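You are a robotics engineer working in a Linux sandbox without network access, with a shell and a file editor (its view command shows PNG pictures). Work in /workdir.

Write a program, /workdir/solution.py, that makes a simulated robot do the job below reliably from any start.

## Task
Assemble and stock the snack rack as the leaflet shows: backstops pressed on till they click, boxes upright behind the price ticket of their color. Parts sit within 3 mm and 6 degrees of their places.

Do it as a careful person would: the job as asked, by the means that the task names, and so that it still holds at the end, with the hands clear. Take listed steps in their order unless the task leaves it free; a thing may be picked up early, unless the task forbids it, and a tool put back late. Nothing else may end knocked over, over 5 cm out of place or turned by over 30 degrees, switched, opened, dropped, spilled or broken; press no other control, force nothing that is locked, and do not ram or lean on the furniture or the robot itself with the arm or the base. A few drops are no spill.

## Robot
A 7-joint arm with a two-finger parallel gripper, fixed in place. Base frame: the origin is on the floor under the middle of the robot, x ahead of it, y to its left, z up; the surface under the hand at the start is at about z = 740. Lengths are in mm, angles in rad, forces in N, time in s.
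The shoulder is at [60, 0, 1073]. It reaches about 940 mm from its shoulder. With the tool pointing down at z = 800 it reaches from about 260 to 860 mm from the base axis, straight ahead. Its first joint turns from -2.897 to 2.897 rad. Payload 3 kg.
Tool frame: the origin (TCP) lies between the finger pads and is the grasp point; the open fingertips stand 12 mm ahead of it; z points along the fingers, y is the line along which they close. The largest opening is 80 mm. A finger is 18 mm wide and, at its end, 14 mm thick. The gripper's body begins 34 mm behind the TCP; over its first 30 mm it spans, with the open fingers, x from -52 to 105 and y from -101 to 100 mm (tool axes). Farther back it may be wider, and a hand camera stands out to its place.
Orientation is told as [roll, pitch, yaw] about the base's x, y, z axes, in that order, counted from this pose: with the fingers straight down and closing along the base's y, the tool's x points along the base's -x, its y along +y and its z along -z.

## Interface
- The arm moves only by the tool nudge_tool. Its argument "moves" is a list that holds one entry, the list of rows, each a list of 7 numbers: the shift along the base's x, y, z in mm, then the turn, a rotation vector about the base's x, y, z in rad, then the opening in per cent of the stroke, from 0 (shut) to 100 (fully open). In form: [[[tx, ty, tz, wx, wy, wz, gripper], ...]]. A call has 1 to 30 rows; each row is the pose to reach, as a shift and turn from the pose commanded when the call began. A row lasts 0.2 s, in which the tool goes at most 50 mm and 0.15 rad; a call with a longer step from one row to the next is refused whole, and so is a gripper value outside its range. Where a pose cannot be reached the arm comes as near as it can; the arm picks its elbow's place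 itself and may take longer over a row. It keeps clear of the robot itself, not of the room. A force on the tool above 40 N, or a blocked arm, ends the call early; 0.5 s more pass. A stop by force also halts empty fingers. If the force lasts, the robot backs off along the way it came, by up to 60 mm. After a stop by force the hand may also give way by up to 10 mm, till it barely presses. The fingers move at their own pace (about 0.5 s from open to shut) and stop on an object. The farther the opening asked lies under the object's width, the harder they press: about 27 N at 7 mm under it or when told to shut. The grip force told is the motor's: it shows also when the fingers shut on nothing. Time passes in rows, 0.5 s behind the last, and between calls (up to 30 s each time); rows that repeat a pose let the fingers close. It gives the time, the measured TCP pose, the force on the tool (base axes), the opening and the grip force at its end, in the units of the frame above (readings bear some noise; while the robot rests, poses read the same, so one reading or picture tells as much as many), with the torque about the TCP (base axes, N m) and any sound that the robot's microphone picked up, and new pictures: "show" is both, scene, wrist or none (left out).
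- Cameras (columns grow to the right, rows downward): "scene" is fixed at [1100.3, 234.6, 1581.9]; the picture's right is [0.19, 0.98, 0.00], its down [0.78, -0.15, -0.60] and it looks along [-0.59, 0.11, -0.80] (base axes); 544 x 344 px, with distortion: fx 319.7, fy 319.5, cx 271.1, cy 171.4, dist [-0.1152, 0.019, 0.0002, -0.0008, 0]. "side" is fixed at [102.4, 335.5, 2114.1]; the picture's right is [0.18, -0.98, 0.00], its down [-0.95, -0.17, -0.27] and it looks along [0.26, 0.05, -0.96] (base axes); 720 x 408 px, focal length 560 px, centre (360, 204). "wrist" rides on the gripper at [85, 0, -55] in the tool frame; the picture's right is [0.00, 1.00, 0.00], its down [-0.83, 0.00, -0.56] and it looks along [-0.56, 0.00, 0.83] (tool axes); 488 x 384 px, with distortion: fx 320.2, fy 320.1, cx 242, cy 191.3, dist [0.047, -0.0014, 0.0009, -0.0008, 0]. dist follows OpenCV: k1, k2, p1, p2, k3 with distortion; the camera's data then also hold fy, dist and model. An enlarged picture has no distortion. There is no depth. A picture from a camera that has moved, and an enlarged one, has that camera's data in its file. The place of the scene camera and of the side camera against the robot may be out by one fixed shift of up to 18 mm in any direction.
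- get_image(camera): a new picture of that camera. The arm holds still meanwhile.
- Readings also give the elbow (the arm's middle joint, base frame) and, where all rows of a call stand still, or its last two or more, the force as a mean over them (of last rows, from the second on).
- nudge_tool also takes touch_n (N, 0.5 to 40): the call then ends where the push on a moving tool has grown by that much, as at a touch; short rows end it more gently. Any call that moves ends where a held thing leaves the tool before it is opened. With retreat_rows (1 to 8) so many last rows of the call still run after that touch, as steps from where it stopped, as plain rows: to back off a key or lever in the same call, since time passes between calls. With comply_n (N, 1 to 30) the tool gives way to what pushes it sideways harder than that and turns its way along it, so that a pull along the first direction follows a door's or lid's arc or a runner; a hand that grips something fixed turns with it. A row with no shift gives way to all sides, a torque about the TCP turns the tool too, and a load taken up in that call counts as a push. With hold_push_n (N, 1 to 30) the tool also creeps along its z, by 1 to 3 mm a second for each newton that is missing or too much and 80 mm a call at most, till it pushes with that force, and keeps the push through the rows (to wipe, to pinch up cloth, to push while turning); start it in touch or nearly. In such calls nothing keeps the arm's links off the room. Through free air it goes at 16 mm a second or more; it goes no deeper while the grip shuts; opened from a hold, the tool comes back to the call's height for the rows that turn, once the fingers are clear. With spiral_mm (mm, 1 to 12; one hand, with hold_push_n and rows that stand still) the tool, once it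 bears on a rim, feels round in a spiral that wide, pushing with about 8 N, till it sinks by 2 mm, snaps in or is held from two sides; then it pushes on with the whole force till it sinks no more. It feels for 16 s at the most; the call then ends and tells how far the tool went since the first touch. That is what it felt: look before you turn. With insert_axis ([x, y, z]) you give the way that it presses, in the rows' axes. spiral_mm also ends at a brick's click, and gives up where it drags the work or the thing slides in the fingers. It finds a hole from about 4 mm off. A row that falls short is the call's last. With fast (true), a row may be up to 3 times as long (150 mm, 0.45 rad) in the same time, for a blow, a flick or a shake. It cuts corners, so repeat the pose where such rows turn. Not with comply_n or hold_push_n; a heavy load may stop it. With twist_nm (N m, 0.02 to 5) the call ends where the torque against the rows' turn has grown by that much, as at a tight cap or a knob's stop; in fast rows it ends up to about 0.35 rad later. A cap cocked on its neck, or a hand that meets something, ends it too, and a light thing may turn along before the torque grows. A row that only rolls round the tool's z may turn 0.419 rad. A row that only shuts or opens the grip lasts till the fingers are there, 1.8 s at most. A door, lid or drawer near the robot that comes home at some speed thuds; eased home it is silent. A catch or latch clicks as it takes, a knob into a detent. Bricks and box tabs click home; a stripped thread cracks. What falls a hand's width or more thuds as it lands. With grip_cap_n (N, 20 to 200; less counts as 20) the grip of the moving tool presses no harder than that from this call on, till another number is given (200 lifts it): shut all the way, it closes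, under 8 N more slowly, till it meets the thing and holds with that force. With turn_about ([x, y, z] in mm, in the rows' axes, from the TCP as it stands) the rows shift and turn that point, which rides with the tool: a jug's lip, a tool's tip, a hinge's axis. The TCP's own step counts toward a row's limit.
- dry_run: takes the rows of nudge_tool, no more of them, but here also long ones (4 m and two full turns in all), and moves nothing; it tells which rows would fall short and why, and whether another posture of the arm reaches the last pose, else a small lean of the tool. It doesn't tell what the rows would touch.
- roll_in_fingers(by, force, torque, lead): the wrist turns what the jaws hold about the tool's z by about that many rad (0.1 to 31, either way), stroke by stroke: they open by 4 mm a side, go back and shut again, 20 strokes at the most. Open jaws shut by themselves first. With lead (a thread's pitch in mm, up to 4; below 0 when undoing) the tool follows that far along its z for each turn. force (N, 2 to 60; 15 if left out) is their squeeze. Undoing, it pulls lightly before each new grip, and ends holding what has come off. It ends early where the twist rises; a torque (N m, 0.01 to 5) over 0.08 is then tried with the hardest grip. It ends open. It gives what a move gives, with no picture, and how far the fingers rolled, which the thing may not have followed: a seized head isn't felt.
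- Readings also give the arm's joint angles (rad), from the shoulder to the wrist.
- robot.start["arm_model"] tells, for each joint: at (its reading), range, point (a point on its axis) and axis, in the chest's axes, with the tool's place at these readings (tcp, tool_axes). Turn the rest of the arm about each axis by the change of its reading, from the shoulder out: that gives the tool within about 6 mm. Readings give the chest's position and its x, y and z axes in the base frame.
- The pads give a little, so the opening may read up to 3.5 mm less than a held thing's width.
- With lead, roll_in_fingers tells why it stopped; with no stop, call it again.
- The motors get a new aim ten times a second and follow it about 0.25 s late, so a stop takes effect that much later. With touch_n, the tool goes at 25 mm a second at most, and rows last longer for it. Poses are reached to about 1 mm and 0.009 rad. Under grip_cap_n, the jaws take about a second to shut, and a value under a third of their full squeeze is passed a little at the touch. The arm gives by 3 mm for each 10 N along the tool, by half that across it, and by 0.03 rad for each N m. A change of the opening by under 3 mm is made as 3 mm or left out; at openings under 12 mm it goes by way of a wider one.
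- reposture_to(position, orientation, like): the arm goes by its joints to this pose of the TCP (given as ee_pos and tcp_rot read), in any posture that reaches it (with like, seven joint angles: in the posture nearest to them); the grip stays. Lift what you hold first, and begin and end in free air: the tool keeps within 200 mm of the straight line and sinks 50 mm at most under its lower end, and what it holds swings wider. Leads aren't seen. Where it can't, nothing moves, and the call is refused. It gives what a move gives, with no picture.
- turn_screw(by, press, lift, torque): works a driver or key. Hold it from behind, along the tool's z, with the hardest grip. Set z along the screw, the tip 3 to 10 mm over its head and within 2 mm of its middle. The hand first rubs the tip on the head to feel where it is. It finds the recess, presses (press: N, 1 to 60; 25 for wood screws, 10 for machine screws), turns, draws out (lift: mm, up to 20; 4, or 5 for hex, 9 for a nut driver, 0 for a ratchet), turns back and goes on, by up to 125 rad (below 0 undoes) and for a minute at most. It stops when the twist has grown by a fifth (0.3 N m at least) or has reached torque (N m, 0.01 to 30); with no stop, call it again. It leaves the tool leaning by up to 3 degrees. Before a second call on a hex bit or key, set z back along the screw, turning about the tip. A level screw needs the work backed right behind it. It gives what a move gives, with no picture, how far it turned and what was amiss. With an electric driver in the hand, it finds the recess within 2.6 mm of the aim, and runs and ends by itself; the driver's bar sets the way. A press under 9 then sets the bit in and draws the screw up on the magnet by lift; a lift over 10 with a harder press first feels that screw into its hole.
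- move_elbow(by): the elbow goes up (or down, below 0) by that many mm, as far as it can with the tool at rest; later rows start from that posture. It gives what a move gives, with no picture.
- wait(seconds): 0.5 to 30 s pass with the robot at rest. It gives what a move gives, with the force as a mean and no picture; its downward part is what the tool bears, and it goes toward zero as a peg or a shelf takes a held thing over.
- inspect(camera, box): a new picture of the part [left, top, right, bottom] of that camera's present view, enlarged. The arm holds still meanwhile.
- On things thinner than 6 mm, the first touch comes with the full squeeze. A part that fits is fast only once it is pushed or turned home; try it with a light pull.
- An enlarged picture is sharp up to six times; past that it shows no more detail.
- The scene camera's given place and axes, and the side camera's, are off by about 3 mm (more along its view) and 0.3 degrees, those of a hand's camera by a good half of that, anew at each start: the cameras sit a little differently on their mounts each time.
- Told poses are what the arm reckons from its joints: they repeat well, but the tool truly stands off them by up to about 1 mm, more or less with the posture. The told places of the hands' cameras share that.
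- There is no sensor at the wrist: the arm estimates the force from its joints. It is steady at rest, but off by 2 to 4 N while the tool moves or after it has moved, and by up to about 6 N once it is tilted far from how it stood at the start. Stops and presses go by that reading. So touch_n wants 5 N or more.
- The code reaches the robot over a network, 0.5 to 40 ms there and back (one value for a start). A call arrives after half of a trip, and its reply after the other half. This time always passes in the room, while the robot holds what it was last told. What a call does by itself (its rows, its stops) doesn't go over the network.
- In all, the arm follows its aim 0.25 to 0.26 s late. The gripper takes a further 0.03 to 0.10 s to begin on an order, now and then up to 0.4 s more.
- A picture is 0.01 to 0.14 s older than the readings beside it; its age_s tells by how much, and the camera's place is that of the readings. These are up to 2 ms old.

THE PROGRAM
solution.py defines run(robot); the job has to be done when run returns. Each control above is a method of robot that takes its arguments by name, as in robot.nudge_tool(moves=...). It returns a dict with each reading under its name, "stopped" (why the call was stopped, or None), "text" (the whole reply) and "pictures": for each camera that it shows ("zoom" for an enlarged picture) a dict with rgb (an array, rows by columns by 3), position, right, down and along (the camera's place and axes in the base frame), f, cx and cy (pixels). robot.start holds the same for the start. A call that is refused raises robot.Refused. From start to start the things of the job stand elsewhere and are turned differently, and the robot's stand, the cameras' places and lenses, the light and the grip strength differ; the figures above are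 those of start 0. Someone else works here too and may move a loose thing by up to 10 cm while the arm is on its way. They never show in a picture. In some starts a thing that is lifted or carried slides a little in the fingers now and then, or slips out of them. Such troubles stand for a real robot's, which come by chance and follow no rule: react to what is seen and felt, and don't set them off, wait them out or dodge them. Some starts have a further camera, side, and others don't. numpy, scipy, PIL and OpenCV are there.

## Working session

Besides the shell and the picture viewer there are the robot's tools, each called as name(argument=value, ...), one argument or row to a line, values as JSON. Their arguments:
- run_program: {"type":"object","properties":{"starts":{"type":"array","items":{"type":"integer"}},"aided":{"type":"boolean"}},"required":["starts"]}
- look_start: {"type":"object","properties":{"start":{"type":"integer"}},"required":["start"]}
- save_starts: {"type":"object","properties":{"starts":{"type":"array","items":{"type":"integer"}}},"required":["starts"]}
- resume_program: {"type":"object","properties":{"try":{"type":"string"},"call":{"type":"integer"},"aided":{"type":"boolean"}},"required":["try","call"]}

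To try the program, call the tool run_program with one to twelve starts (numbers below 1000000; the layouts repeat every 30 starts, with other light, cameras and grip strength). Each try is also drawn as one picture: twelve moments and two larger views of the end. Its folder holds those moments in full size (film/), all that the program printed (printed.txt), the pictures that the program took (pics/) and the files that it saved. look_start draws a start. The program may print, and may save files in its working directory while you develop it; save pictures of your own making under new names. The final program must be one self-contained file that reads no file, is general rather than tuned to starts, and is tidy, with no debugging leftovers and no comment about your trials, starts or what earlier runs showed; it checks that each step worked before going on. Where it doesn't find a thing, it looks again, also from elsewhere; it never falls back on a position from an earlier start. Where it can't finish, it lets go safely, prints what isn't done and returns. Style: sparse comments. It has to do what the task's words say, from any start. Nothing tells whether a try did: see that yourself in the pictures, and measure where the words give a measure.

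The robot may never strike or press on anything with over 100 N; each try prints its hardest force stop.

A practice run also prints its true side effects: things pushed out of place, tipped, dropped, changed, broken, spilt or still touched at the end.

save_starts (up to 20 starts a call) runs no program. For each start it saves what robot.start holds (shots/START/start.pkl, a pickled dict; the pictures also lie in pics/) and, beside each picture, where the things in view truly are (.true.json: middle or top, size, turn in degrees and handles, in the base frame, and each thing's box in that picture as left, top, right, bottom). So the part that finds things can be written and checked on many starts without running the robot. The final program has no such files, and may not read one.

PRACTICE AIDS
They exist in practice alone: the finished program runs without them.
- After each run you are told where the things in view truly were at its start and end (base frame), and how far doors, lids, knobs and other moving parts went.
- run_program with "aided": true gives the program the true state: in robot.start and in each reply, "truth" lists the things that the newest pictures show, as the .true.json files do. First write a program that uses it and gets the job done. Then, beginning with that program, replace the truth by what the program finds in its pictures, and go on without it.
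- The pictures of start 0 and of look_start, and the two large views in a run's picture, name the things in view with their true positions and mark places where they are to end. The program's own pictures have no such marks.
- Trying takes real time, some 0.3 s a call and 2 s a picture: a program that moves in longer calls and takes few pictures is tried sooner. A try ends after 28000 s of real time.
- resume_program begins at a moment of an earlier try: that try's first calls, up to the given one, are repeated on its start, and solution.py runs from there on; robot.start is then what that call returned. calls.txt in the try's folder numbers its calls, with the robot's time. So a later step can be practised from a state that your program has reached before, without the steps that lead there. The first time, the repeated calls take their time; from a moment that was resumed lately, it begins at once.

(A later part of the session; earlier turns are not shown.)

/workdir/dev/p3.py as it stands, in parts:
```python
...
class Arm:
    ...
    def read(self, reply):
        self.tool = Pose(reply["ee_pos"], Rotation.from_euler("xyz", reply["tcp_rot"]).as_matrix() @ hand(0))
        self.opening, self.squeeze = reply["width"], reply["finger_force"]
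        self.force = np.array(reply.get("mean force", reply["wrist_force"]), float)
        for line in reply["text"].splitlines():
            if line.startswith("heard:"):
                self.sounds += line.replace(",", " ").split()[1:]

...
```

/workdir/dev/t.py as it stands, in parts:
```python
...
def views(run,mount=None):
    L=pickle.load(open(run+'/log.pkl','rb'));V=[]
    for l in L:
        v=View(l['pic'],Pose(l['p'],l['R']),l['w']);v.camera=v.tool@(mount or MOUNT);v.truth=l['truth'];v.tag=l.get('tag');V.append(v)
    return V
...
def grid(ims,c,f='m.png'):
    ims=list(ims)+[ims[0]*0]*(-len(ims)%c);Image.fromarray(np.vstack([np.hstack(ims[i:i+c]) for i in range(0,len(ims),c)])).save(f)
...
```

View /workdir/m.png

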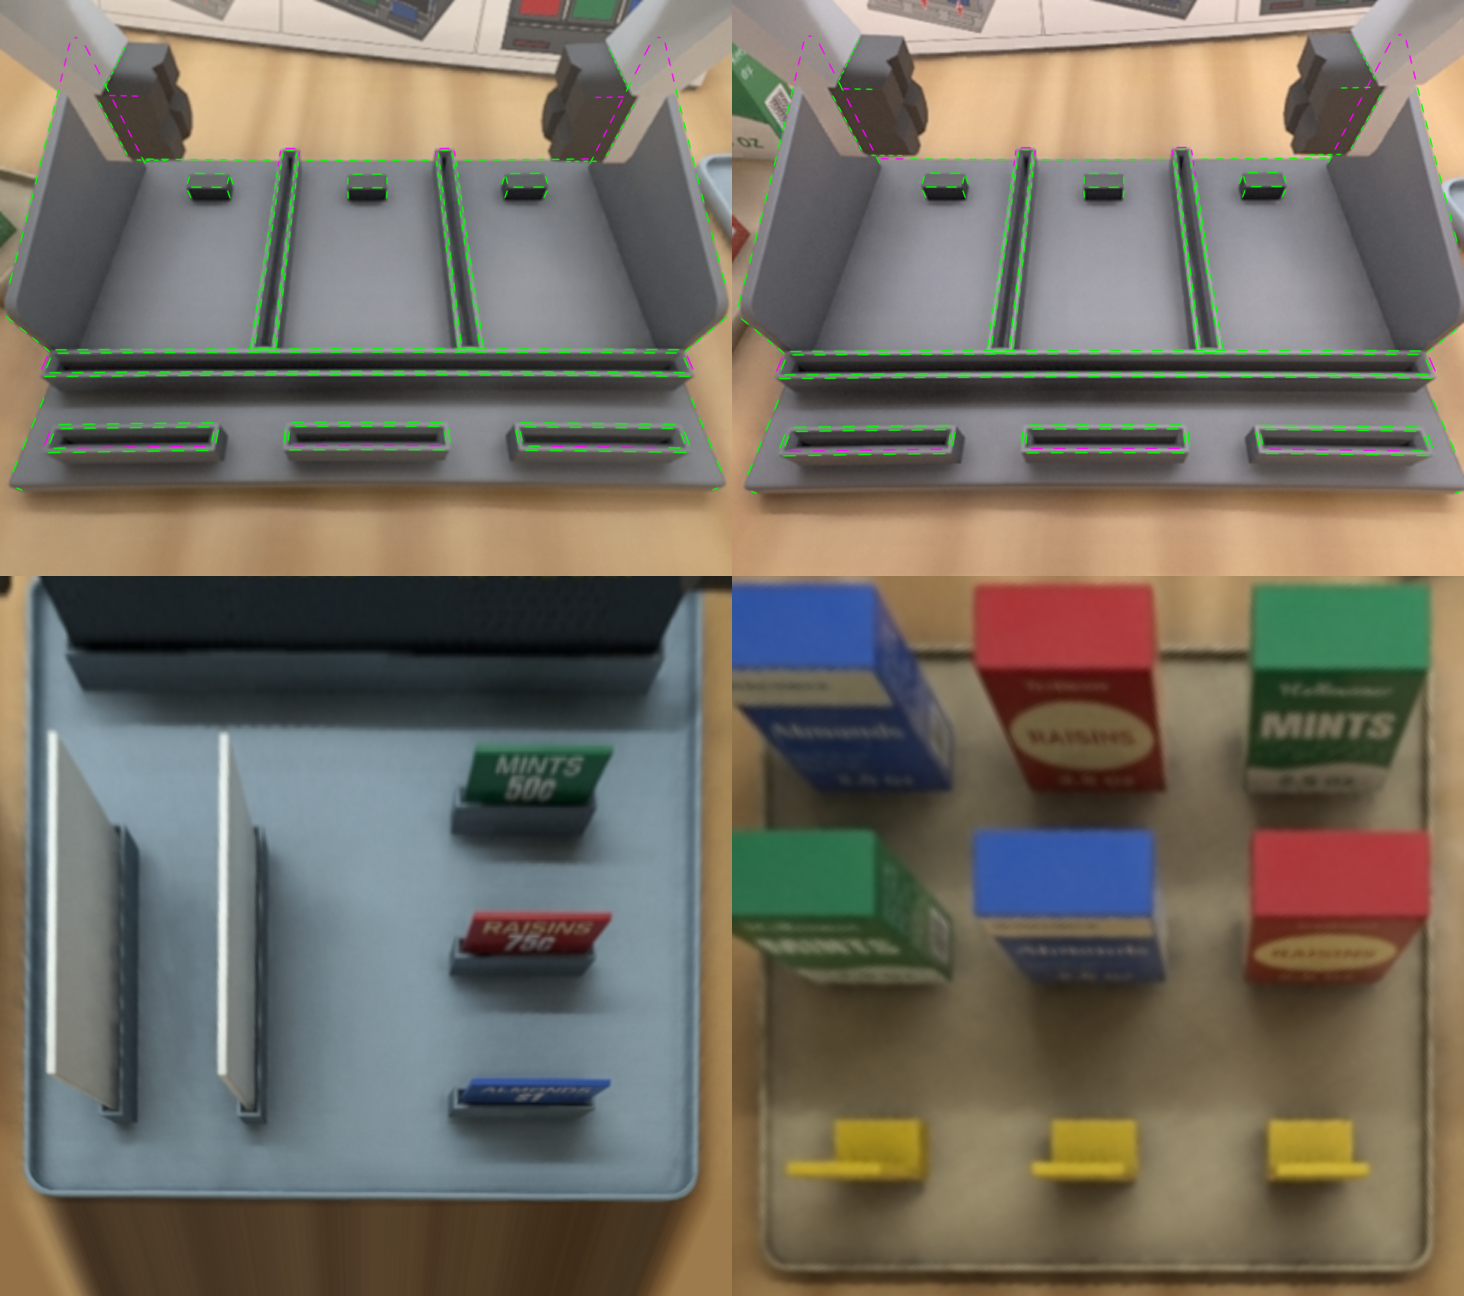

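```bash
cd /workdir; ls; ls dev runs; cat dev/p1.py
```

```text
dev
m.png
m2.png
mont.py
pics
runs
shots
solution.py
start0
summ.py
dev:
aid1.py
cal.pkl
col.py
dbg.py
ev.py
geo.py
leaf.py
lib0.py
ortho.py
p1.py
p2.py
p3.py
show.py
t.py
t1.py

runs:
003_start1
004_start1
005_start3
006_start0
006_start1
006_start12
006_start18
006_start19
006_start2
006_start4
006_start5
006_start6
006_start7
006_start8
006_start9
007_start10
007_start11
007_start13
007_start15
007_start22
007_start23
007_start25
007_start48
"""Assembles and stocks the snack rack, guided by edge models fitted to the hand camera's pictures."""
import itertools

import cv2
import numpy as np
from scipy.spatial.transform import Rotation

X, Y, Z = np.eye(3)


# ---------------------------------------------------------------- geometry

def rot(vector):
    return cv2.Rodrigues(np.asarray(vector, float))[0]


def rotvec(matrix):
    return Rotation.from_matrix(matrix).as_rotvec()


def norm(v):
    return np.linalg.norm(v, axis=-1)


def unit(v):
    return v / np.maximum(norm(v), 1e-9)[..., None]


def wrap(angle):
    return (angle + np.pi) % (2 * np.pi) - np.pi


class Pose:
    def __init__(self, p=(0, 0, 0), R=np.eye(3)):
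        self.p, self.R = np.array(p, float), R

    def __call__(self, points):
        return np.asarray(points, float) @ self.R.T + self.p

    def __matmul__(self, other):
        return Pose(self(other.p), self.R @ other.R)

    def inv(self):
        return Pose(-self.p @ self.R, self.R.T)

    def shifted(self, d):
        return Pose(self.p + d, self.R)

    def nudged(self, step):
        """Shifted and turned about its own origin, along the outer axes."""
        return Pose(self.p + step[:3], rot(step[3:]) @ self.R)

    @property
    def yaw(self):
        return np.arctan2(self.R[1, 0], self.R[0, 0])


SIGNS = np.array(list(itertools.product((-1, 1), repeat=3)), float)


def corners(middle, size):
    return np.array(middle, float) + SIGNS * size / 2


class Shape:
    """Six-sided solids that hide things, and short pieces of edge to look for."""

    def __init__(self, piece=6):
        self.piece = piece
        self.solids = np.zeros((0, 6, 4))
        self.corners = np.zeros((0, 3))
        # Per piece: middle, half length, both faces' normals, way to its brighter side.
        self.edges = np.zeros((0, 5, 3))
        self.radii = np.zeros(0)

    def line(self, a, b, n1, n2, bright=(0, 0, 0), radius=0):
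        a, b = np.array(a, float), np.array(b, float)
        n = max(1, round(norm(b - a) / self.piece))
        rows = [(a + (b - a) * (i + .5) / n, (b - a) * .42 / n, n1, n2, bright) for i in range(n)]
        self.edges = np.concatenate([self.edges, rows])
        self.radii = np.concatenate([self.radii, [radius] * n])
        return self

    def solid(self, points, radius=0, edges=lambda a, b: True):
        planes = {}
        for axis, side in itertools.product(range(3), (-1, 1)):
            face = points[SIGNS[:, axis] == side]
            n = unit(np.cross(face[3] - face[0], face[2] - face[1]))
            n *= np.sign(n @ (face.mean(0) - points.mean(0)))
            planes[axis, side] = np.append(n, n @ face.mean(0) - radius)
        self.solids = np.concatenate([self.solids, [list(planes.values())]])
        self.corners = np.concatenate([self.corners, points])
        for i, j in itertools.combinations(range(8), 2):
            shared = np.flatnonzero(SIGNS[i] == SIGNS[j])
            if len(shared) == 2 and edges and edges(points[i], points[j]):
                n1, n2 = (planes[axis, SIGNS[i, axis]][:3] for axis in shared)
                self.line(points[i] - radius * SIGNS[i], points[j] - radius * SIGNS[j], n1, n2, radius=radius)
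        return self

    def slot(self, x, y, floor, top, width, depth, rim):
        """A slot's housing; its rim is brighter than what lies on either side of it."""
        self.solid(corners((x, y, (floor + top) / 2), (width, depth, top - floor)), edges=None)
        for out, along in ((X, Y), (-X, Y), (Y, X), (-Y, X)):
            for inset, bright in ((0, -out), (rim, out)):
                half = np.array([width / 2 - inset, depth / 2 - inset, 0])
                middle = np.array([x, y, top]) + out * half
                self.line(middle - along * half, middle + along * half, Z, Z, bright)
        return self


# ---------------------------------------------------------------- fitting models to pictures

class View:
    def __init__(self, picture, tool=None, opening=0.0):
        self.rgb = picture["rgb"]
        self.tool, self.opening = tool, opening
        axes = np.array([picture[k] for k in ("right", "down", "along")]).T
        self.told = Pose(picture["position"], rot(rotvec(axes)))
        self.camera = self.told
        self.focal = np.array([picture["f"], picture.get("fy", picture["f"])])
        self.centre = np.array([picture["cx"], picture["cy"]]) - .5
        self.dist = np.array(picture.get("dist", np.zeros(5)), float)
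        self.size = np.array(self.rgb.shape[1::-1])
        self.tone = cv2.GaussianBlur(np.log(self.rgb.astype(np.float32) + 25), (0, 0), .7)

    def project(self, points):
        local = (points - self.camera.p) @ self.camera.R
        depth = np.maximum(local[..., 2], 1)
        x, y = np.clip(local[..., 0] / depth, -1.5, 1.5), np.clip(local[..., 1] / depth, -1.5, 1.5)
        k1, k2, p1, p2, k3 = self.dist
        r = x * x + y * y
        gain = 1 + r * (k1 + r * (k2 + r * k3))
        bent = (x * gain + 2 * p1 * x * y + p2 * (r + 2 * x * x), y * gain + p1 * (r + 2 * y * y) + 2 * p2 * x * y)
        return np.stack(bent, -1) * self.focal + self.centre

    def on_level(self, pixels, z):
        flat = ((np.reshape(pixels, (-1, 1, 2)) - self.centre) / self.focal).astype(float)
        flat = cv2.undistortPoints(flat, np.eye(3), self.dist)[:, 0]
        rays = np.column_stack([flat, np.ones(len(flat))]) @ self.camera.R.T
        return self.camera.p + rays * ((z - self.camera.p[2]) / np.minimum(rays[:, 2:], -1e-3))

    def inside(self, pixels, margin=3):
        return ((pixels > margin) & (pixels < self.size - 1 - margin)).all(-1)

    def hidden(self, points, bodies):
        """Which points lie behind any of the bodies, given as (shape, pose)."""
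        result = np.zeros(len(points), bool)
        for shape, pose in bodies:
            local, eye = pose.inv()(points), pose.inv()(self.camera.p)
            normals = shape.solids[..., :3]
            room = shape.solids[..., 3:] - normals @ local.T
            pace = normals @ unit(eye - local).T
            reach = room / np.where(abs(pace) < 1e-9, 1e-9, pace)
            enter = np.where(pace <= -1e-9, reach, .8).max(1, initial=.8)
            leave = np.where(pace > -1e-9, reach, np.inf).min(1)
            result |= ((enter < leave - .1) & (enter < norm(eye - local))).any(0)
        return result


def sample(image, pixels):
    grid = pixels.reshape(len(pixels), -1, 2).astype(np.float32)
    values = cv2.remap(image, grid, None, cv2.INTER_LINEAR, borderMode=cv2.BORDER_REPLICATE)
    return values.reshape(pixels.shape[:-1] + image.shape[2:])


class Outline:
    """The pieces of a shape's edges that a view shows, and the picture's edges beside them."""

    def __init__(self, view, shape, pose, others=()):
        middle, half, n1, n2, bright = shape.edges.transpose(1, 0, 2)
        to_eye = unit(pose.inv()(view.camera.p) - middle)
        front1, front2 = (to_eye * n1).sum(1) > 0, (to_eye * n2).sum(1) > 0
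        out = unit(np.cross(half, to_eye))
        out *= np.sign((out * (n1 + n2)).sum(1))[:, None]
        middle = middle + out * shape.radii[:, None]
        pixels = view.project(pose(middle))
        along = view.project(pose(middle + half)) - pixels
        keep = np.where(shape.radii > .8, front1 ^ front2, front1 | front2) & (norm(along) > .7)
        keep[keep] = ~view.hidden(pose(middle[keep]), [(shape, pose)])
        facing = max(keep.sum(), 1)
        keep &= view.inside(pixels)
        keep[keep] = ~view.hidden(pose(middle[keep]), others)
        self.view, self.share = view, keep.sum() / facing
        self.points, self.pixels, self.along, self.index = middle[keep], pixels[keep], along[keep], np.flatnonzero(keep)
        self.across = unit(self.along)[:, ::-1] * (1, -1)
        brighter = view.project(pose(self.points + bright[keep])) - self.pixels
        self.polarity = np.sign(np.round((brighter * self.across).sum(1), 3))

    def search(self, reach):
        """Keeps the four strongest steps of colour within reach (px) of each piece."""
        steps = np.arange(-reach - 1, reach + 1.1, .5)
        if not len(self.points):
            self.offsets = self.strength = np.zeros((0, 4))
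            return self
        grid = (self.pixels[:, None, None] + steps[:, None, None] * self.across[:, None, None]
                + np.linspace(-1, 1, 9)[:, None] * self.along[:, None, None])
        profile = sample(self.view.tone, grid).mean(2)
        slope = profile[:, 2:] - profile[:, :-2]
        signed = np.maximum(slope.mean(2) * self.polarity[:, None], 0)
        slope = np.where(self.polarity[:, None] == 0, np.sqrt((slope ** 2).mean(2)), signed)
        left, mid, right = slope[:, :-2], slope[:, 1:-1], slope[:, 2:]
        peaks = np.where((mid >= left) & (mid > right) & (mid > .012), mid, 0)
        places = steps[2:-2] + .25 * (left - right) / np.minimum(left + right - 2 * mid, -1e-9)
        best = np.argsort(-peaks, 1)[:, :4]
        peaks = np.take_along_axis(peaks, best, 1)
        self.offsets = np.where(peaks > 0, np.take_along_axis(places, best, 1), 99)
        self.strength = np.minimum(peaks / .04, 1) * np.sqrt(peaks / np.maximum(peaks[:, :1], 1e-9))
        return self

    def shift(self, pose):
        return ((self.view.project(pose(self.points)) - self.pixels) * self.across).sum(1)

    def match(self, pose, slack):
        """Each piece's miss (px) of its likeliest edge, and the weight of that."""
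        misses = self.shift(pose)[:, None] - self.offsets
        weights = self.strength / (1 + (misses / slack) ** 2) ** 2
        best = weights.argmax(1)[:, None]
        return np.take_along_axis(misses, best, 1)[:, 0], np.take_along_axis(weights, best, 1)[:, 0]


def adjust(sights, spread, reach, start=None):
    """Finds the numbers x, expected within their spread of 0, that lay the models' edges on the pictures'.

    sights(x) lists (view, shape, pose, bodies in the way). Gives x and how well each sight agrees.
    """
    spread = np.array(spread, float)
    x = np.zeros(len(spread)) if start is None else start / spread
    while True:
        outlines = [Outline(*sight).search(reach) for sight in sights(x * spread)]

        def shifts(at):
            return np.concatenate([o.shift(s[2]) for o, s in zip(outlines, sights(at * spread))])

        def matches(slack):
            return [o.match(s[2], slack) for o, s in zip(outlines, sights(x * spread))]

        here = shifts(x)
        slopes = np.array([(shifts(x + .01 * e) - here) / .01 for e in np.eye(len(x))])
        for slack in np.geomspace(reach * .8, reach * .35, 6):
            miss, weight = (np.concatenate(m) for m in zip(*matches(slack)))
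            weighted = slopes * weight / slack ** 2
            x = x - np.linalg.solve(weighted @ slopes.T + np.eye(len(x)), weighted @ miss + x)
        if reach <= 3:
            return x * spread, [w.sum() / (len(w) + 3) for _, w in matches(2)]
        reach = max(3, reach // 2)
```

```bash
cd /workdir; cat dev/p2.py dev/p3.py dev/dbg.py dev/t.py; cat dev/t1.py
```

```text
# ---------------------------------------------------------------- the kit (mm; x to the right, y to the rear)

FLOOR, TRAY_FLOOR, SLOT_DEPTH = 12, 4, 14
LANES = {"red": -80, "green": 0, "blue": 80}


def rack_shape():
    shape = Shape(8).solid(corners((0, 0, 6), (252, 170, 12)), 2.8, lambda a, b: a[2] + b[2] > 1)
    top = FLOOR + SLOT_DEPTH - .2
    shape.slot(0, -45.2, FLOOR, top, 240, 10.8, 1.4)
    for x in LANES.values():
        shape.slot(x, -73.2, FLOOR, top, 56.8, 9.4, 1.4)
        shape.solid(corners((x, 57, 16.8), (19.8, 9.8, 9.6)), edges=lambda a, b: a[2] + b[2] > 25)
    for side in (-1, 1):
        shape.slot(40 * side, 17.7, FLOOR, top, 9.8, 117, 1.4)
        wall = corners((120.6 * side, 18.8, 20), (4.6, 115.6, 16))
        wall[1::2, 2] = 51.5, 81.5, 51.5, 81.5
        shape.solid(wall, 1.2, lambda a, b: a[2] + b[2] > 25)
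    return shape


def finger_shape(side):
    shape = Shape().solid(corners((0, 6.5 * side, 2.5), (20, 16, 16.5)), edges=None)
    shank = corners((0, 8 * side, -22), (22, 16, 36))
    shank[::2, 1] += side * np.where(abs(shank[::2, 1]) > 8, 28, 10)
    return shape.solid(shank, edges=None)


def pad_shape(side):
    out, shape = side * Y, Shape(2)
    for a, b, bright in (((9, 9, -4), (9, 9, 9), out), ((9, 1, -4.9), (9, 7, -4.9), -Z),
                         ((9, 1, 9.8), (9, 8, 9.8), Z), ((7, 8, -4.9), (-7, 8, -4.9), out)):
        shape.line(a * (X + out + Z), b * (X + out + Z), X, X, bright)
    return shape


RACK = rack_shape()
FINGERS = {side: finger_shape(side) for side in (-1, 1)}
PADS = {side: pad_shape(side) for side in (-1, 1)}


def fingers(view, shapes=FINGERS):
    return [(shape, view.tool @ Pose(side * view.opening / 2 * Y)) for side, shape in shapes.items()]


# ---------------------------------------------------------------- the arm

STROKE = 80
ARM_SPAN = 698
MOUNT = Pose((85, 0, -55), rot(-.597 * Y) @ rot(np.pi / 2 * Z))


def hand(yaw, pitch=0.0):
    """Fingers down and the camera facing along yaw; pitch swings the fingertips that way."""
    return rot(yaw * Z) @ rot(-pitch * Y) @ np.diag([-1., 1, -1])


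class Trouble(Exception):
    pass


class Arm:
    def __init__(self, robot):
        self.robot = robot
        self.shoulder = np.add(robot.start["chest position"], robot.start["arm_model"]["point"][0])
        self.sounds = []
        self.read(robot.start)
        self.aim, self.grip = self.tool, min(self.opening, STROKE)

    def read(self, reply):
        self.tool = Pose(reply["ee_pos"], Rotation.from_euler("xyz", reply["tcp_rot"]).as_matrix() @ hand(0))
        self.opening, self.squeeze = reply["width"], reply["finger_force"]
        self.force = np.array(reply.get("mean force", reply["wrist_force"]), float)
        for line in reply["text"].splitlines():
            if line.startswith("heard:"):
                self.sounds += line.replace(",", " ").split()[1:]

    def bearing(self, point):
        return np.arctan2(*(point - self.shoulder)[1::-1])

    def stretch(self, pose):
        """The distance from shoulder to wrist that a pose of the tool takes."""
        wrist = pose((0, 0, -207)) - self.shoulder
        along = wrist @ pose.R[:, 2]
        return np.hypot(along, norm(wrist - along * pose.R[:, 2]) - 88)

    def move(self, *poses, grip=None, step=45, rest=0, **options):
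        """Goes through the poses in straight lines. Gives why it stopped early, or None."""
        self.grip = self.grip if grip is None else float(np.clip(grip, 0, STROKE))
        path = [self.aim]
        for pose in poses or [self.aim]:
            start = path[-1]
            change = np.append(pose.p - start.p, rotvec(pose.R @ start.R.T))
            count = int(max(norm(change[:3]) / step, norm(change[3:]) / .14)) + 1
            path += [start.nudged(change * (i + 1) / count) for i in range(count)]
        path += path[-1:] * rest
        for first in range(1, len(path), 30):
            start, leg = self.aim, path[first:first + 30]
            rows = [[*(q.p - start.p).tolist(), *rotvec(q.R @ start.R.T).tolist(), 100 * self.grip / STROKE]
                    for q in leg]
            reply = self.robot.nudge_tool(moves=[rows], **options)
            self.read(reply)
            stopped, self.aim = reply["stopped"], leg[-1]
            if stopped and "row's line" in stopped:
                way = unit(leg[-1].p - start.p)
                self.aim = Pose(start.p + way * ((self.tool.p - start.p) @ way), leg[-1].R)
            elif stopped or "out of reach" in reply["text"]:
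                stopped, self.aim = stopped or "out of reach", self.tool
            if stopped:
                return stopped
        return None

    def go(self, *poses, **options):
        stopped = self.move(*poses, **options)
        if stopped:
            raise Trouble(stopped.split(";")[0])

    def settle(self, pose, within=.5, turn=.006, tries=3):
        """Goes to a pose in free air and takes out what the arm misses it by."""
        self.go(pose, step=25)
        for _ in range(tries):
            if norm(self.tool.p - pose.p) < within and norm(rotvec(self.tool.R @ pose.R.T)) < turn:
                break
            self.aim = self.tool
            self.go(pose)

    def viewpoint(self, target, yaw, distance, pitch=0.0):
        """A pose from which the camera faces the target, looking flatter where the reach asks for it."""
        while True:
            R = hand(yaw, pitch)
            pose = Pose(target - R @ MOUNT(distance * Z), R)
            if self.stretch(pose) < ARM_SPAN or pitch > .5:
                return pose
            pitch += .05


import pickle as _pk, time as _time, traceback as _tb
_LOG=open('log.txt','w'); _PICS=[]; _TR=[]; _TRUTH=[None]
np.set_printoptions(suppress=True,precision=2,linewidth=200)
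def log(*a): _LOG.write(' '.join(map(str,a))+'\n'); _LOG.flush()
class _Spy:
    def __init__(s,r): s.r=r; s.start=r.start; s.Refused=r.Refused; s.last=r.start; s.n=0; _TRUTH[0]=r.start.get('truth')
    def __getattr__(s,name):
        def f(**k):
            o=getattr(s.r,name)(**k); s.n+=1; _TRUTH[0]=o.get('truth')
            if 'ee_pos' in o: s.last=o
            if name=='nudge_tool':
                ex=[l[:70] for l in o['text'].split('\n') if l.startswith(('heard','out of','stopped'))]
                m=k['moves'][0]
                log('      #%d t=%.0f'%(s.n,o['clock']),len(m),np.array(m[-1][:3]).round(1),'g%.1f'%(m[-1][6]*.8),{a:b for a,b in k.items() if a!='moves'} or '',o['ee_pos'],'F',o['wrist_force'],'w',o['width'],o['finger_force'],ex or '')
                _TR.append(dict(n=s.n,p=o['ee_pos'],rot=o['tcp_rot'],truth=o.get('truth'),w=o['width'],q=o['joint angles']))
            for c,p in (o.get('pictures') or {}).items():
                l=s.last; _PICS.append(dict(n=s.n,cam=c,pic=p,p=np.array(l['ee_pos']),R=Rotation.from_euler('xyz',l['tcp_rot']).as_matrix()@hand(0),w=l['width'],truth=o.get('truth')))
                log('      #%d pic %d'%(s.n,len(_PICS)),c)
            return o
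        return f
_run=run
def run(robot):
    t=_time.time(); c=_time.process_time()
    try: _run(_Spy(robot))
    finally:
        log('real',round(_time.time()-t),'cpu',round(_time.process_time()-c))
        _pk.dump(_PICS,open('log.pkl','wb')); _pk.dump(_TR,open('tr.pkl','wb'))
import os,glob,pickle,time,sys
for f in ('p1','p2','p2b','p3'):
    if os.path.exists(f'dev/{f}.py'): exec(open(f'dev/{f}.py').read())
from PIL import Image
np.set_printoptions(suppress=True,precision=2,linewidth=190)
def draw(view,bodies,sc=2,others=()):
    im=cv2.resize(view.rgb,None,fx=sc,fy=sc,interpolation=cv2.INTER_CUBIC); im=(255*(im/255.)**.7).astype('u1')
    for i,(sh,po) in enumerate(bodies):
        o=Outline(view,sh,po,[b for j,b in enumerate(bodies) if j!=i]+list(others)).search(3); m,w=o.match(po,2)
        for p,a,ww in zip(o.pixels,o.along,w):
            cv2.line(im,tuple(np.int32(((p-a*.6+.5)*sc-.5)*16)),tuple(np.int32(((p+a*.6+.5)*sc-.5)*16)),(0,255,0) if ww>.4 else (255,0,255),1,cv2.LINE_AA,4)
    return im[::-1,::-1] if view.tool is not None else im
def views(run,mount=None):
    L=pickle.load(open(run+'/log.pkl','rb'));V=[]
    for l in L:
        v=View(l['pic'],Pose(l['p'],l['R']),l['w']);v.camera=v.tool@(mount or MOUNT);v.truth=l['truth'];v.tag=l.get('tag');V.append(v)
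    return V
def tpose(t,foot=False): return Pose([*t['centre'][:2],t['foot_top_z'][0] if foot else t['centre'][2]],rot(np.radians(t['yaw'])*Z))
def named(T,n): return [t for t in T if n in t['name']]
def grid(ims,c,f='m.png'):
    ims=list(ims)+[ims[0]*0]*(-len(ims)%c);Image.fromarray(np.vstack([np.hstack(ims[i:i+c]) for i in range(0,len(ims),c)])).save(f)
def calib(V,B,pads=True):
    def s0(x):
        for v in V: v.camera=v.tool@MOUNT.nudged(x[:6])
        return [(v,*f,[]) for v in V for f in fingers(v,PADS)]
    sp=[2.5]*3+[.005]*3
    x,q0=adjust(s0,sp,20)
    def s1(x): return (s0(x) if pads else s0(x)[:0])+[(v,RACK,B.nudged(x[6:]),fingers(v)) for v in V]
    x,q=adjust(s1,sp+[3,3,3,1e-6,1e-6,.02],6,np.r_[x,np.zeros(6)]);s1(x)
    return MOUNT.nudged(x[:6]),B.nudged(x[6:]),x,q
exec(open('dev/t.py').read())
C={};ims=[]
for r in sorted(glob.glob('runs/007*')):
    V=views(r);B=tpose(named(V[1].truth,'base')[0],1)
    for idx,pads in (([1,2,3,4,5],False),([0,1,2],True),([1,2,3,4,5],True)):
        M,B2,x,q=calib([V[i] for i in idx],B,pads)
        print(r[9:],len(idx),int(pads),x[:3],x[3:6]*1000,'tcp',M(MOUNT.inv().p),'rack',x[6:9],round(x[11]*1000,1),np.array(q[-len(idx)-1:]))
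    C[r]=(M.p,M.R,B2.p,B2.R);ims.append(draw(V[2],[(RACK,B2)]+fingers(V[2],PADS),1.5))
pickle.dump(C,open('dev/cal.pkl','wb'))
r='runs/007_start11';V=views(r,Pose(*C[r][:2]));F=tpose(named(V[7].truth,'fence')[0],1);S=2.4
xx,yy=np.meshgrid(np.arange(732)/S-152.5,40-np.arange(720)/S)
a=sample(V[8].rgb,V[8].project(F(np.stack([xx,yy,0*xx+4],-1))))
F=tpose(named(V[6].truth,'backstop')[1],1);b=sample(V[6].rgb,V[6].project(F(np.stack([xx,yy+200,0*xx+4],-1))))
Image.fromarray(np.vstack([np.hstack([ims[3],ims[5]]),np.hstack([a,b])])).save('m.png')
A=[]
for r in C:
    T=views(r)[7].truth;F=tpose(named(T,'fence')[0]).inv();A.append([F(t['centre']) for t in named(T,'div')+named(T,'ticket')])
print(np.mean(A,0))
```

```bash
cd /workdir; cat dev/aid1.py; cat dev/lib0.py; cat dev/col.py; cat dev/show.py; cat dev/ev.py; tail -50 solution.py | head -30
```

```text
def run(robot):
    a=A(robot)
    try: job(a,robot)
    finally: a.save()
def job(a,robot):
    T=robot.start['truth']; Z=np.array([0,0,1.]); K={}
    def now(t):
        c=[u for u in a.o['truth'] if u['name']==t['name']]
        u=min(c,key=lambda u:np.linalg.norm(np.subtract(u['centre'],t['centre']))) if c else t
        return u if np.linalg.norm(np.subtract(u['centre'],t['centre']))<(110 if len(c)==len(find(T,t['name'])) else 40) else t
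    b0=find(T,'base')[0]
    def pose(t,z): return np.array([*t['centre'][:2],z]),rz(np.radians(t['yaw']))
    def move(t,dst,grips,op,gr,rel,press=6):
        h=t['size'][2]; t=now(t); c,Rb=pose(now(b0),740.); s,Rs=pose(t,744.)
        for off,G in grips:
            if max(stretch(s+Rs@off,Rs@G),stretch(c+Rb@(np.array([*dst,8])+off),Rb@G))<703: break
        print('GRIP',t['name'],off,Ro.from_matrix(G@R0).as_euler('xyz').round(2))
        a.tag='to '+t['name']
        for k in range(3):
            s,Rs=pose(t,744.); g=s+Rs@off
            a.go([*g[:2],900],Rs@G,op); a.go(g+45*Z)
            u=now(t)
            if u['centre']==t['centre']: break
            print('MOVED',t,u); t=u
        a.go(g,step=25); a.tag='grip '+t['name']; a.go(g=gr,hold=1); a.tag='lift '+t['name']
        a.go(g+30*Z,step=10); H=740+125+off[2]
        a.go([*g[:2],H]); a.tag='carry '+t['name']
        for k in range(2):
            c,Rb=pose(now(b0),740.); q=c+Rb@(np.array([*dst,8])+off)
            a.go([*q[:2],H],Rb@G)
        a.go(q+22*Z); a.tag='put '+t['name']
        a.go(q-3*Z,step=4,touch_n=6); print('   z above seat',t['name'],a.p[2]-q[2])
        if press>10:
            for k in range(5):
                o=a.go(a.cp-3*Z,step=1.5,hold=1)
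                if 'snap' in o['text'] or o['wrist_force'][2]>30: break
            a.go(q)
        a.tag='free '+t['name']
        a.go(g=rel,hold=1); a.go([*q[:2],900])
    def edge(z,y=0,p0=0): return [(np.array([0,y,z]),toolR(np.pi/2,-p)) for p in np.arange(p0,.6,.03)]
    for t,x in zip(find(T,'divider'),(-40,40)): move(t,(x,18),edge(50),30,0,16)
    for t,x in zip(find(T,'backstop'),(-80,0,80)): move(t,(x,57),edge(48,-9.5),55,0,46,press=30)
    fg=[(0,0,0),(30,0,0),(60,0,0),(60,.15,0),(80,.25,0),(80,.25,.03),(95,.3,.03)]+[(95,.3,l) for l in np.arange(.04,.3,.01)]
    move(find(T,'fence')[0],(0,-46.5),[(np.array([-s,0,46]),Ro.from_rotvec([l,0,0]).as_matrix()@toolR(np.pi,p)) for s,p,l in fg],30,0,16)
    for k,yy in enumerate((23,-19.2)):
        for n,x in zip(('raisins','mints','almonds'),(-80,0,80)): move(find(T,n)[1-k],(x,yy),edge(93),74,55,64)
    for n,x in zip(('blue','red','green'),(80,-80,0)): move(find(T,n+' price')[0],(x,-73.5),edge(32,0,.38),66,47,58)
import numpy as np, pickle, time
from scipy.spatial.transform import Rotation as Ro
LOG=open('log.txt','w')
def print(*a): LOG.write(' '.join(map(str,a))+'\n'); LOG.flush()
R0=np.diag([-1.,1,-1])
def rz(a): return Ro.from_rotvec([0,0,a]).as_matrix()
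def toolR(yaw,pitch=0): return rz(yaw)@Ro.from_rotvec([0,pitch,0]).as_matrix()@R0
STD={'stopped','text','clock','ee_pos','tcp_rot','wrist_force','mean force','moment','width','finger_force','joint angles','elbow',"joints allow a turn about the tool's z of",'chest position','chest axes'}
class A:
    def __init__(s,robot):
        s.r=robot; s.g=100; s.upd(robot.start); s.log=[]; s.tr=[]; s.tag=''; s.cp=s.p; s.cR=s.R
    def upd(s,o):
        s.o=o; s.p=np.array(o['ee_pos'],float); s.R=Ro.from_euler('xyz',o['tcp_rot']).as_matrix()@R0
    def go(s,p=None,R=None,g=None,step=40,hold=0,**k):
        p=s.cp if p is None else np.array(p,float); R=s.cR if R is None else R
        if g is not None: s.g=g/.8
        d=p-s.cp; w=Ro.from_matrix(R@s.cR.T).as_rotvec()
        n=int(max(1,np.ceil(np.linalg.norm(d)/step),np.ceil(np.linalg.norm(w)/.14)))
        rows=[[*map(float,d*i/n),*map(float,w*i/n),s.g] for i in range(1,n+1)]
        rows+=[rows[-1]]*hold
        s.upd(s.r.nudge_tool(moves=[rows],**k))
        ex=[l for l in s.o['text'].split('\n') if l.split(':')[0] not in STD]
        print('go',p.round(1),k,'err',(s.p-p).round(1),Ro.from_matrix(s.R@R.T).as_rotvec().round(4),'F',s.o['wrist_force'],'w',s.o['width'],s.o['finger_force'],'t',s.o['clock'],s.o['stopped'],ex)
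        s.cp,s.cR=p,R
        s.tr.append(dict(tag=s.tag,p=s.p,R=s.R,truth=s.o.get('truth'),w=s.o['width'],ff=s.o['finger_force'],t=s.o['clock'],ex=ex,F=s.o['wrist_force']))
        if s.o['stopped']: s.cp=s.p
        return s.o
    def pic(s,tag,box=None,cam='wrist'):
        o=s.r.get_image(camera=cam) if box is None else s.r.inspect(camera=cam,box=box)
        p=list(o['pictures'].values())[0]
        s.log.append(dict(tag=tag,pic=p,p=s.p,R=s.R,truth=o.get('truth'),w=s.o['width'],q=s.o['joint angles']))
        print('pic',len(s.log),tag)
        return o.get('truth')
    def view(s,tgt,yaw,dist,pitch=0):
        R=toolR(yaw,pitch)
        s.go(np.array(tgt)-R@(np.array([85,0,-55])+dist*np.array([-.5606,0,.8281])),R)
    def save(s): pickle.dump(s.tr,open('tr.pkl','wb')); pickle.dump(s.log,open('log.pkl','wb'))
def find(T,n): return [t for t in T if n in t['name']]

def stretch(p,R):
    W=p-207*R[:,2]-[60,0,1073]; a=W@R[:,2]; return np.hypot(a,np.linalg.norm(W-a*R[:,2])-88)
def run(robot):
    a=Arm(robot);T=robot.start['truth']
    P=lambda n:np.mean([t['centre'] for t in T if n in t['name']],0)*[1,1,0]+[0,0,750]
    yw=lambda n:np.radians([t for t in T if n in t['name']][0]['yaw'])+np.pi/2
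    pic=lambda:robot.get_image(camera='wrist')
    b=a.bearing(P('base'))+.15
    a.move(Pose(a.shoulder+rot(b*Z)@[420,0,120],hand(b)));pic()
    for d,dist,p in ((0,300,-.2),(0,215,0),(1.1,260,0),(-1.1,260,0),(0,240,-.5)):
        a.move(a.viewpoint(P('base'),yw('base')+d,dist,p));pic()
    for n in ('box','div'):
        c=(P('box')*2+P('backstop'))/3+40*Z if n=='box' else (P('fence')+P('div')+P('red price'))/3
        a.move(a.viewpoint(c,a.bearing(c),400,-.3));pic()
    a.move(a.viewpoint(c,yw('div'),280,0));pic()
    a.move(a.viewpoint(c,yw('div')-1.2,280,0));pic()
    for d in (0,-1.57):
        q=Pose(P('base')+130*Z,hand(yw('base')+d));a.move(q.shifted(60*Z),q)
        for k in range(6):
            log('settle',k,a.tool.p-q.p,rotvec(a.tool.R@q.R.T)*1000)
            if k<3: a.aim=a.tool
            else: q=q.shifted(-9*Z)
            a.move(q,step=4)
import sys,pickle,numpy as np
from PIL import Image
L=pickle.load(open(sys.argv[1]+'/log.pkl','rb'));out=sys.argv[2];cols=int(sys.argv[3]);sc=float(sys.argv[4])
im=[Image.fromarray(L[int(i)-1]['pic']['rgb']).rotate(180) for i in sys.argv[5:]]
im=[i.resize((int(i.width*sc),int(i.height*sc)),Image.LANCZOS) for i in im]
w=max(i.width for i in im);h=max(i.height for i in im)
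W=Image.new('RGB',(w*cols,h*((len(im)+cols-1)//cols)))
for k,i in enumerate(im): W.paste(i,(w*(k%cols),h*(k//cols)))
W.save(out)
import sys,pickle,numpy as np
for d in sys.argv[1:]:
    tr=pickle.load(open(d+'/tr.pkl','rb')); print('==',d,len(tr))
    prev=None;rel0=None
    for i,e in enumerate(tr):
        ph,nm=e['tag'].split(' ',1)
        T=e['truth']
        held=None
        if ph in('grip','lift','carry','put','free'):
            c=[t for t in T if t['name']==nm]
            if c:
                held=min(c,key=lambda t:np.linalg.norm(t['centre']-e['p']));rel=e['R'].T@(held['centre']-e['p'])
                if ph=='grip': rel0=rel
                elif ph in('lift','carry') and rel0 is not None and (np.linalg.norm(rel-rel0)>2.2):
                    print(' ',i,e['tag'],'slid',(rel-rel0).round(1),'tilt',held['tilt'],held['foot_top_z'],'w',e['w'],e['ff']);rel0=rel
        if prev:
            for t in T:
                if t is held: continue
                c=[u for u in prev if u['name']==t['name']]
                if c and len(c)>=len([u for u in T if u['name']==t['name']]):
                    u=min(c,key=lambda u:np.linalg.norm(np.subtract(u['centre'],t['centre'])));dd=np.subtract(t['centre'],u['centre'])
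                    if np.linalg.norm(dd)>3: print(' ',i,e['tag'],'moved',t['name'],dd,t['yaw']-u['yaw'],t['tilt'],'dist',round(np.linalg.norm(u['centre']-e['p'])))
        for x in e['ex']:
            if 'as was asked' not in x and 'stops so far' not in x and x!='heard: snap': print(' ',i,e['tag'],x[:150])
        prev=T
    print('  snaps',sum('heard: snap' in e['ex'] for e in tr))
def run(robot):
    a=Arm(robot);T=robot.start['truth']
    P=lambda n:np.mean([t['centre'] for t in T if n in t['name']],0)*[1,1,0]+[0,0,750]
    yw=lambda n:np.radians([t for t in T if n in t['name']][0]['yaw'])+np.pi/2
    pic=lambda:robot.get_image(camera='wrist')
    b=a.bearing(P('base'))+.15
    a.move(Pose(a.shoulder+rot(b*Z)@[420,0,120],hand(b)));pic()
    for d,dist,p in ((0,300,-.2),(0,215,0),(1.1,260,0),(-1.1,260,0),(0,240,-.5)):
        a.move(a.viewpoint(P('base'),yw('base')+d,dist,p));pic()
    for n in ('box','div'):
        c=(P('box')*2+P('backstop'))/3+40*Z if n=='box' else (P('fence')+P('div')+P('red price'))/3
        a.move(a.viewpoint(c,a.bearing(c),400,-.3));pic()
    a.move(a.viewpoint(c,yw('div'),280,0));pic()
    a.move(a.viewpoint(c,yw('div')-1.2,280,0));pic()
    for d in (0,-1.57):
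        q=Pose(P('base')+130*Z,hand(yw('base')+d));a.move(q.shifted(60*Z),q)
        for k in range(6):
            log('settle',k,a.tool.p-q.p,rotvec(a.tool.R@q.R.T)*1000)
            if k<3: a.aim=a.tool
            else: q=q.shifted(-9*Z)
            a.move(q,step=4)


import pickle as _pk, time as _time, traceback as _tb
_LOG=open('log.txt','w'); _PICS=[]; _TR=[]; _TRUTH=[None]
np.set_printoptions(suppress=True,precision=2,linewidth=200)
def log(*a): _LOG.write(' '.join(map(str,a))+'\n'); _LOG.flush()
class _Spy:
    def __init__(s,r): s.r=r; s.start=r.start; s.Refused=r.Refused; s.last=r.start; s.n=0; _TRUTH[0]=r.start.get('truth')
    def __getattr__(s,name):
```

View /workdir/start0/pics/000_scene.png

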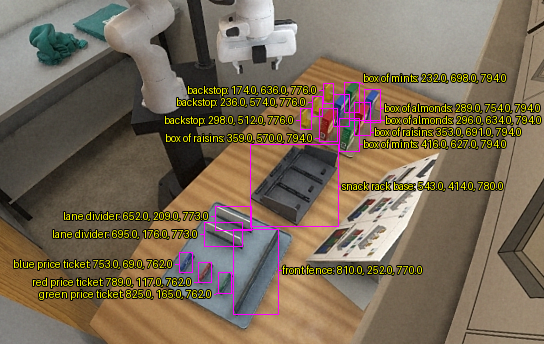

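```bash
cd /workdir; cat > dev/t2.py <<'E'
exec(open('dev/t.py').read())
ims=[]
for r in sorted(glob.glob('runs/007*'))[:4]:
    V=views(r)
    ims+=[cv2.resize(V[i].rgb[::-1,::-1],None,fx=.75,fy=.75,interpolation=cv2.INTER_AREA) for i in (0,1,6,7)]
grid(ims,4)
E
python3 dev/t2.py
```

```text
(no output)
```

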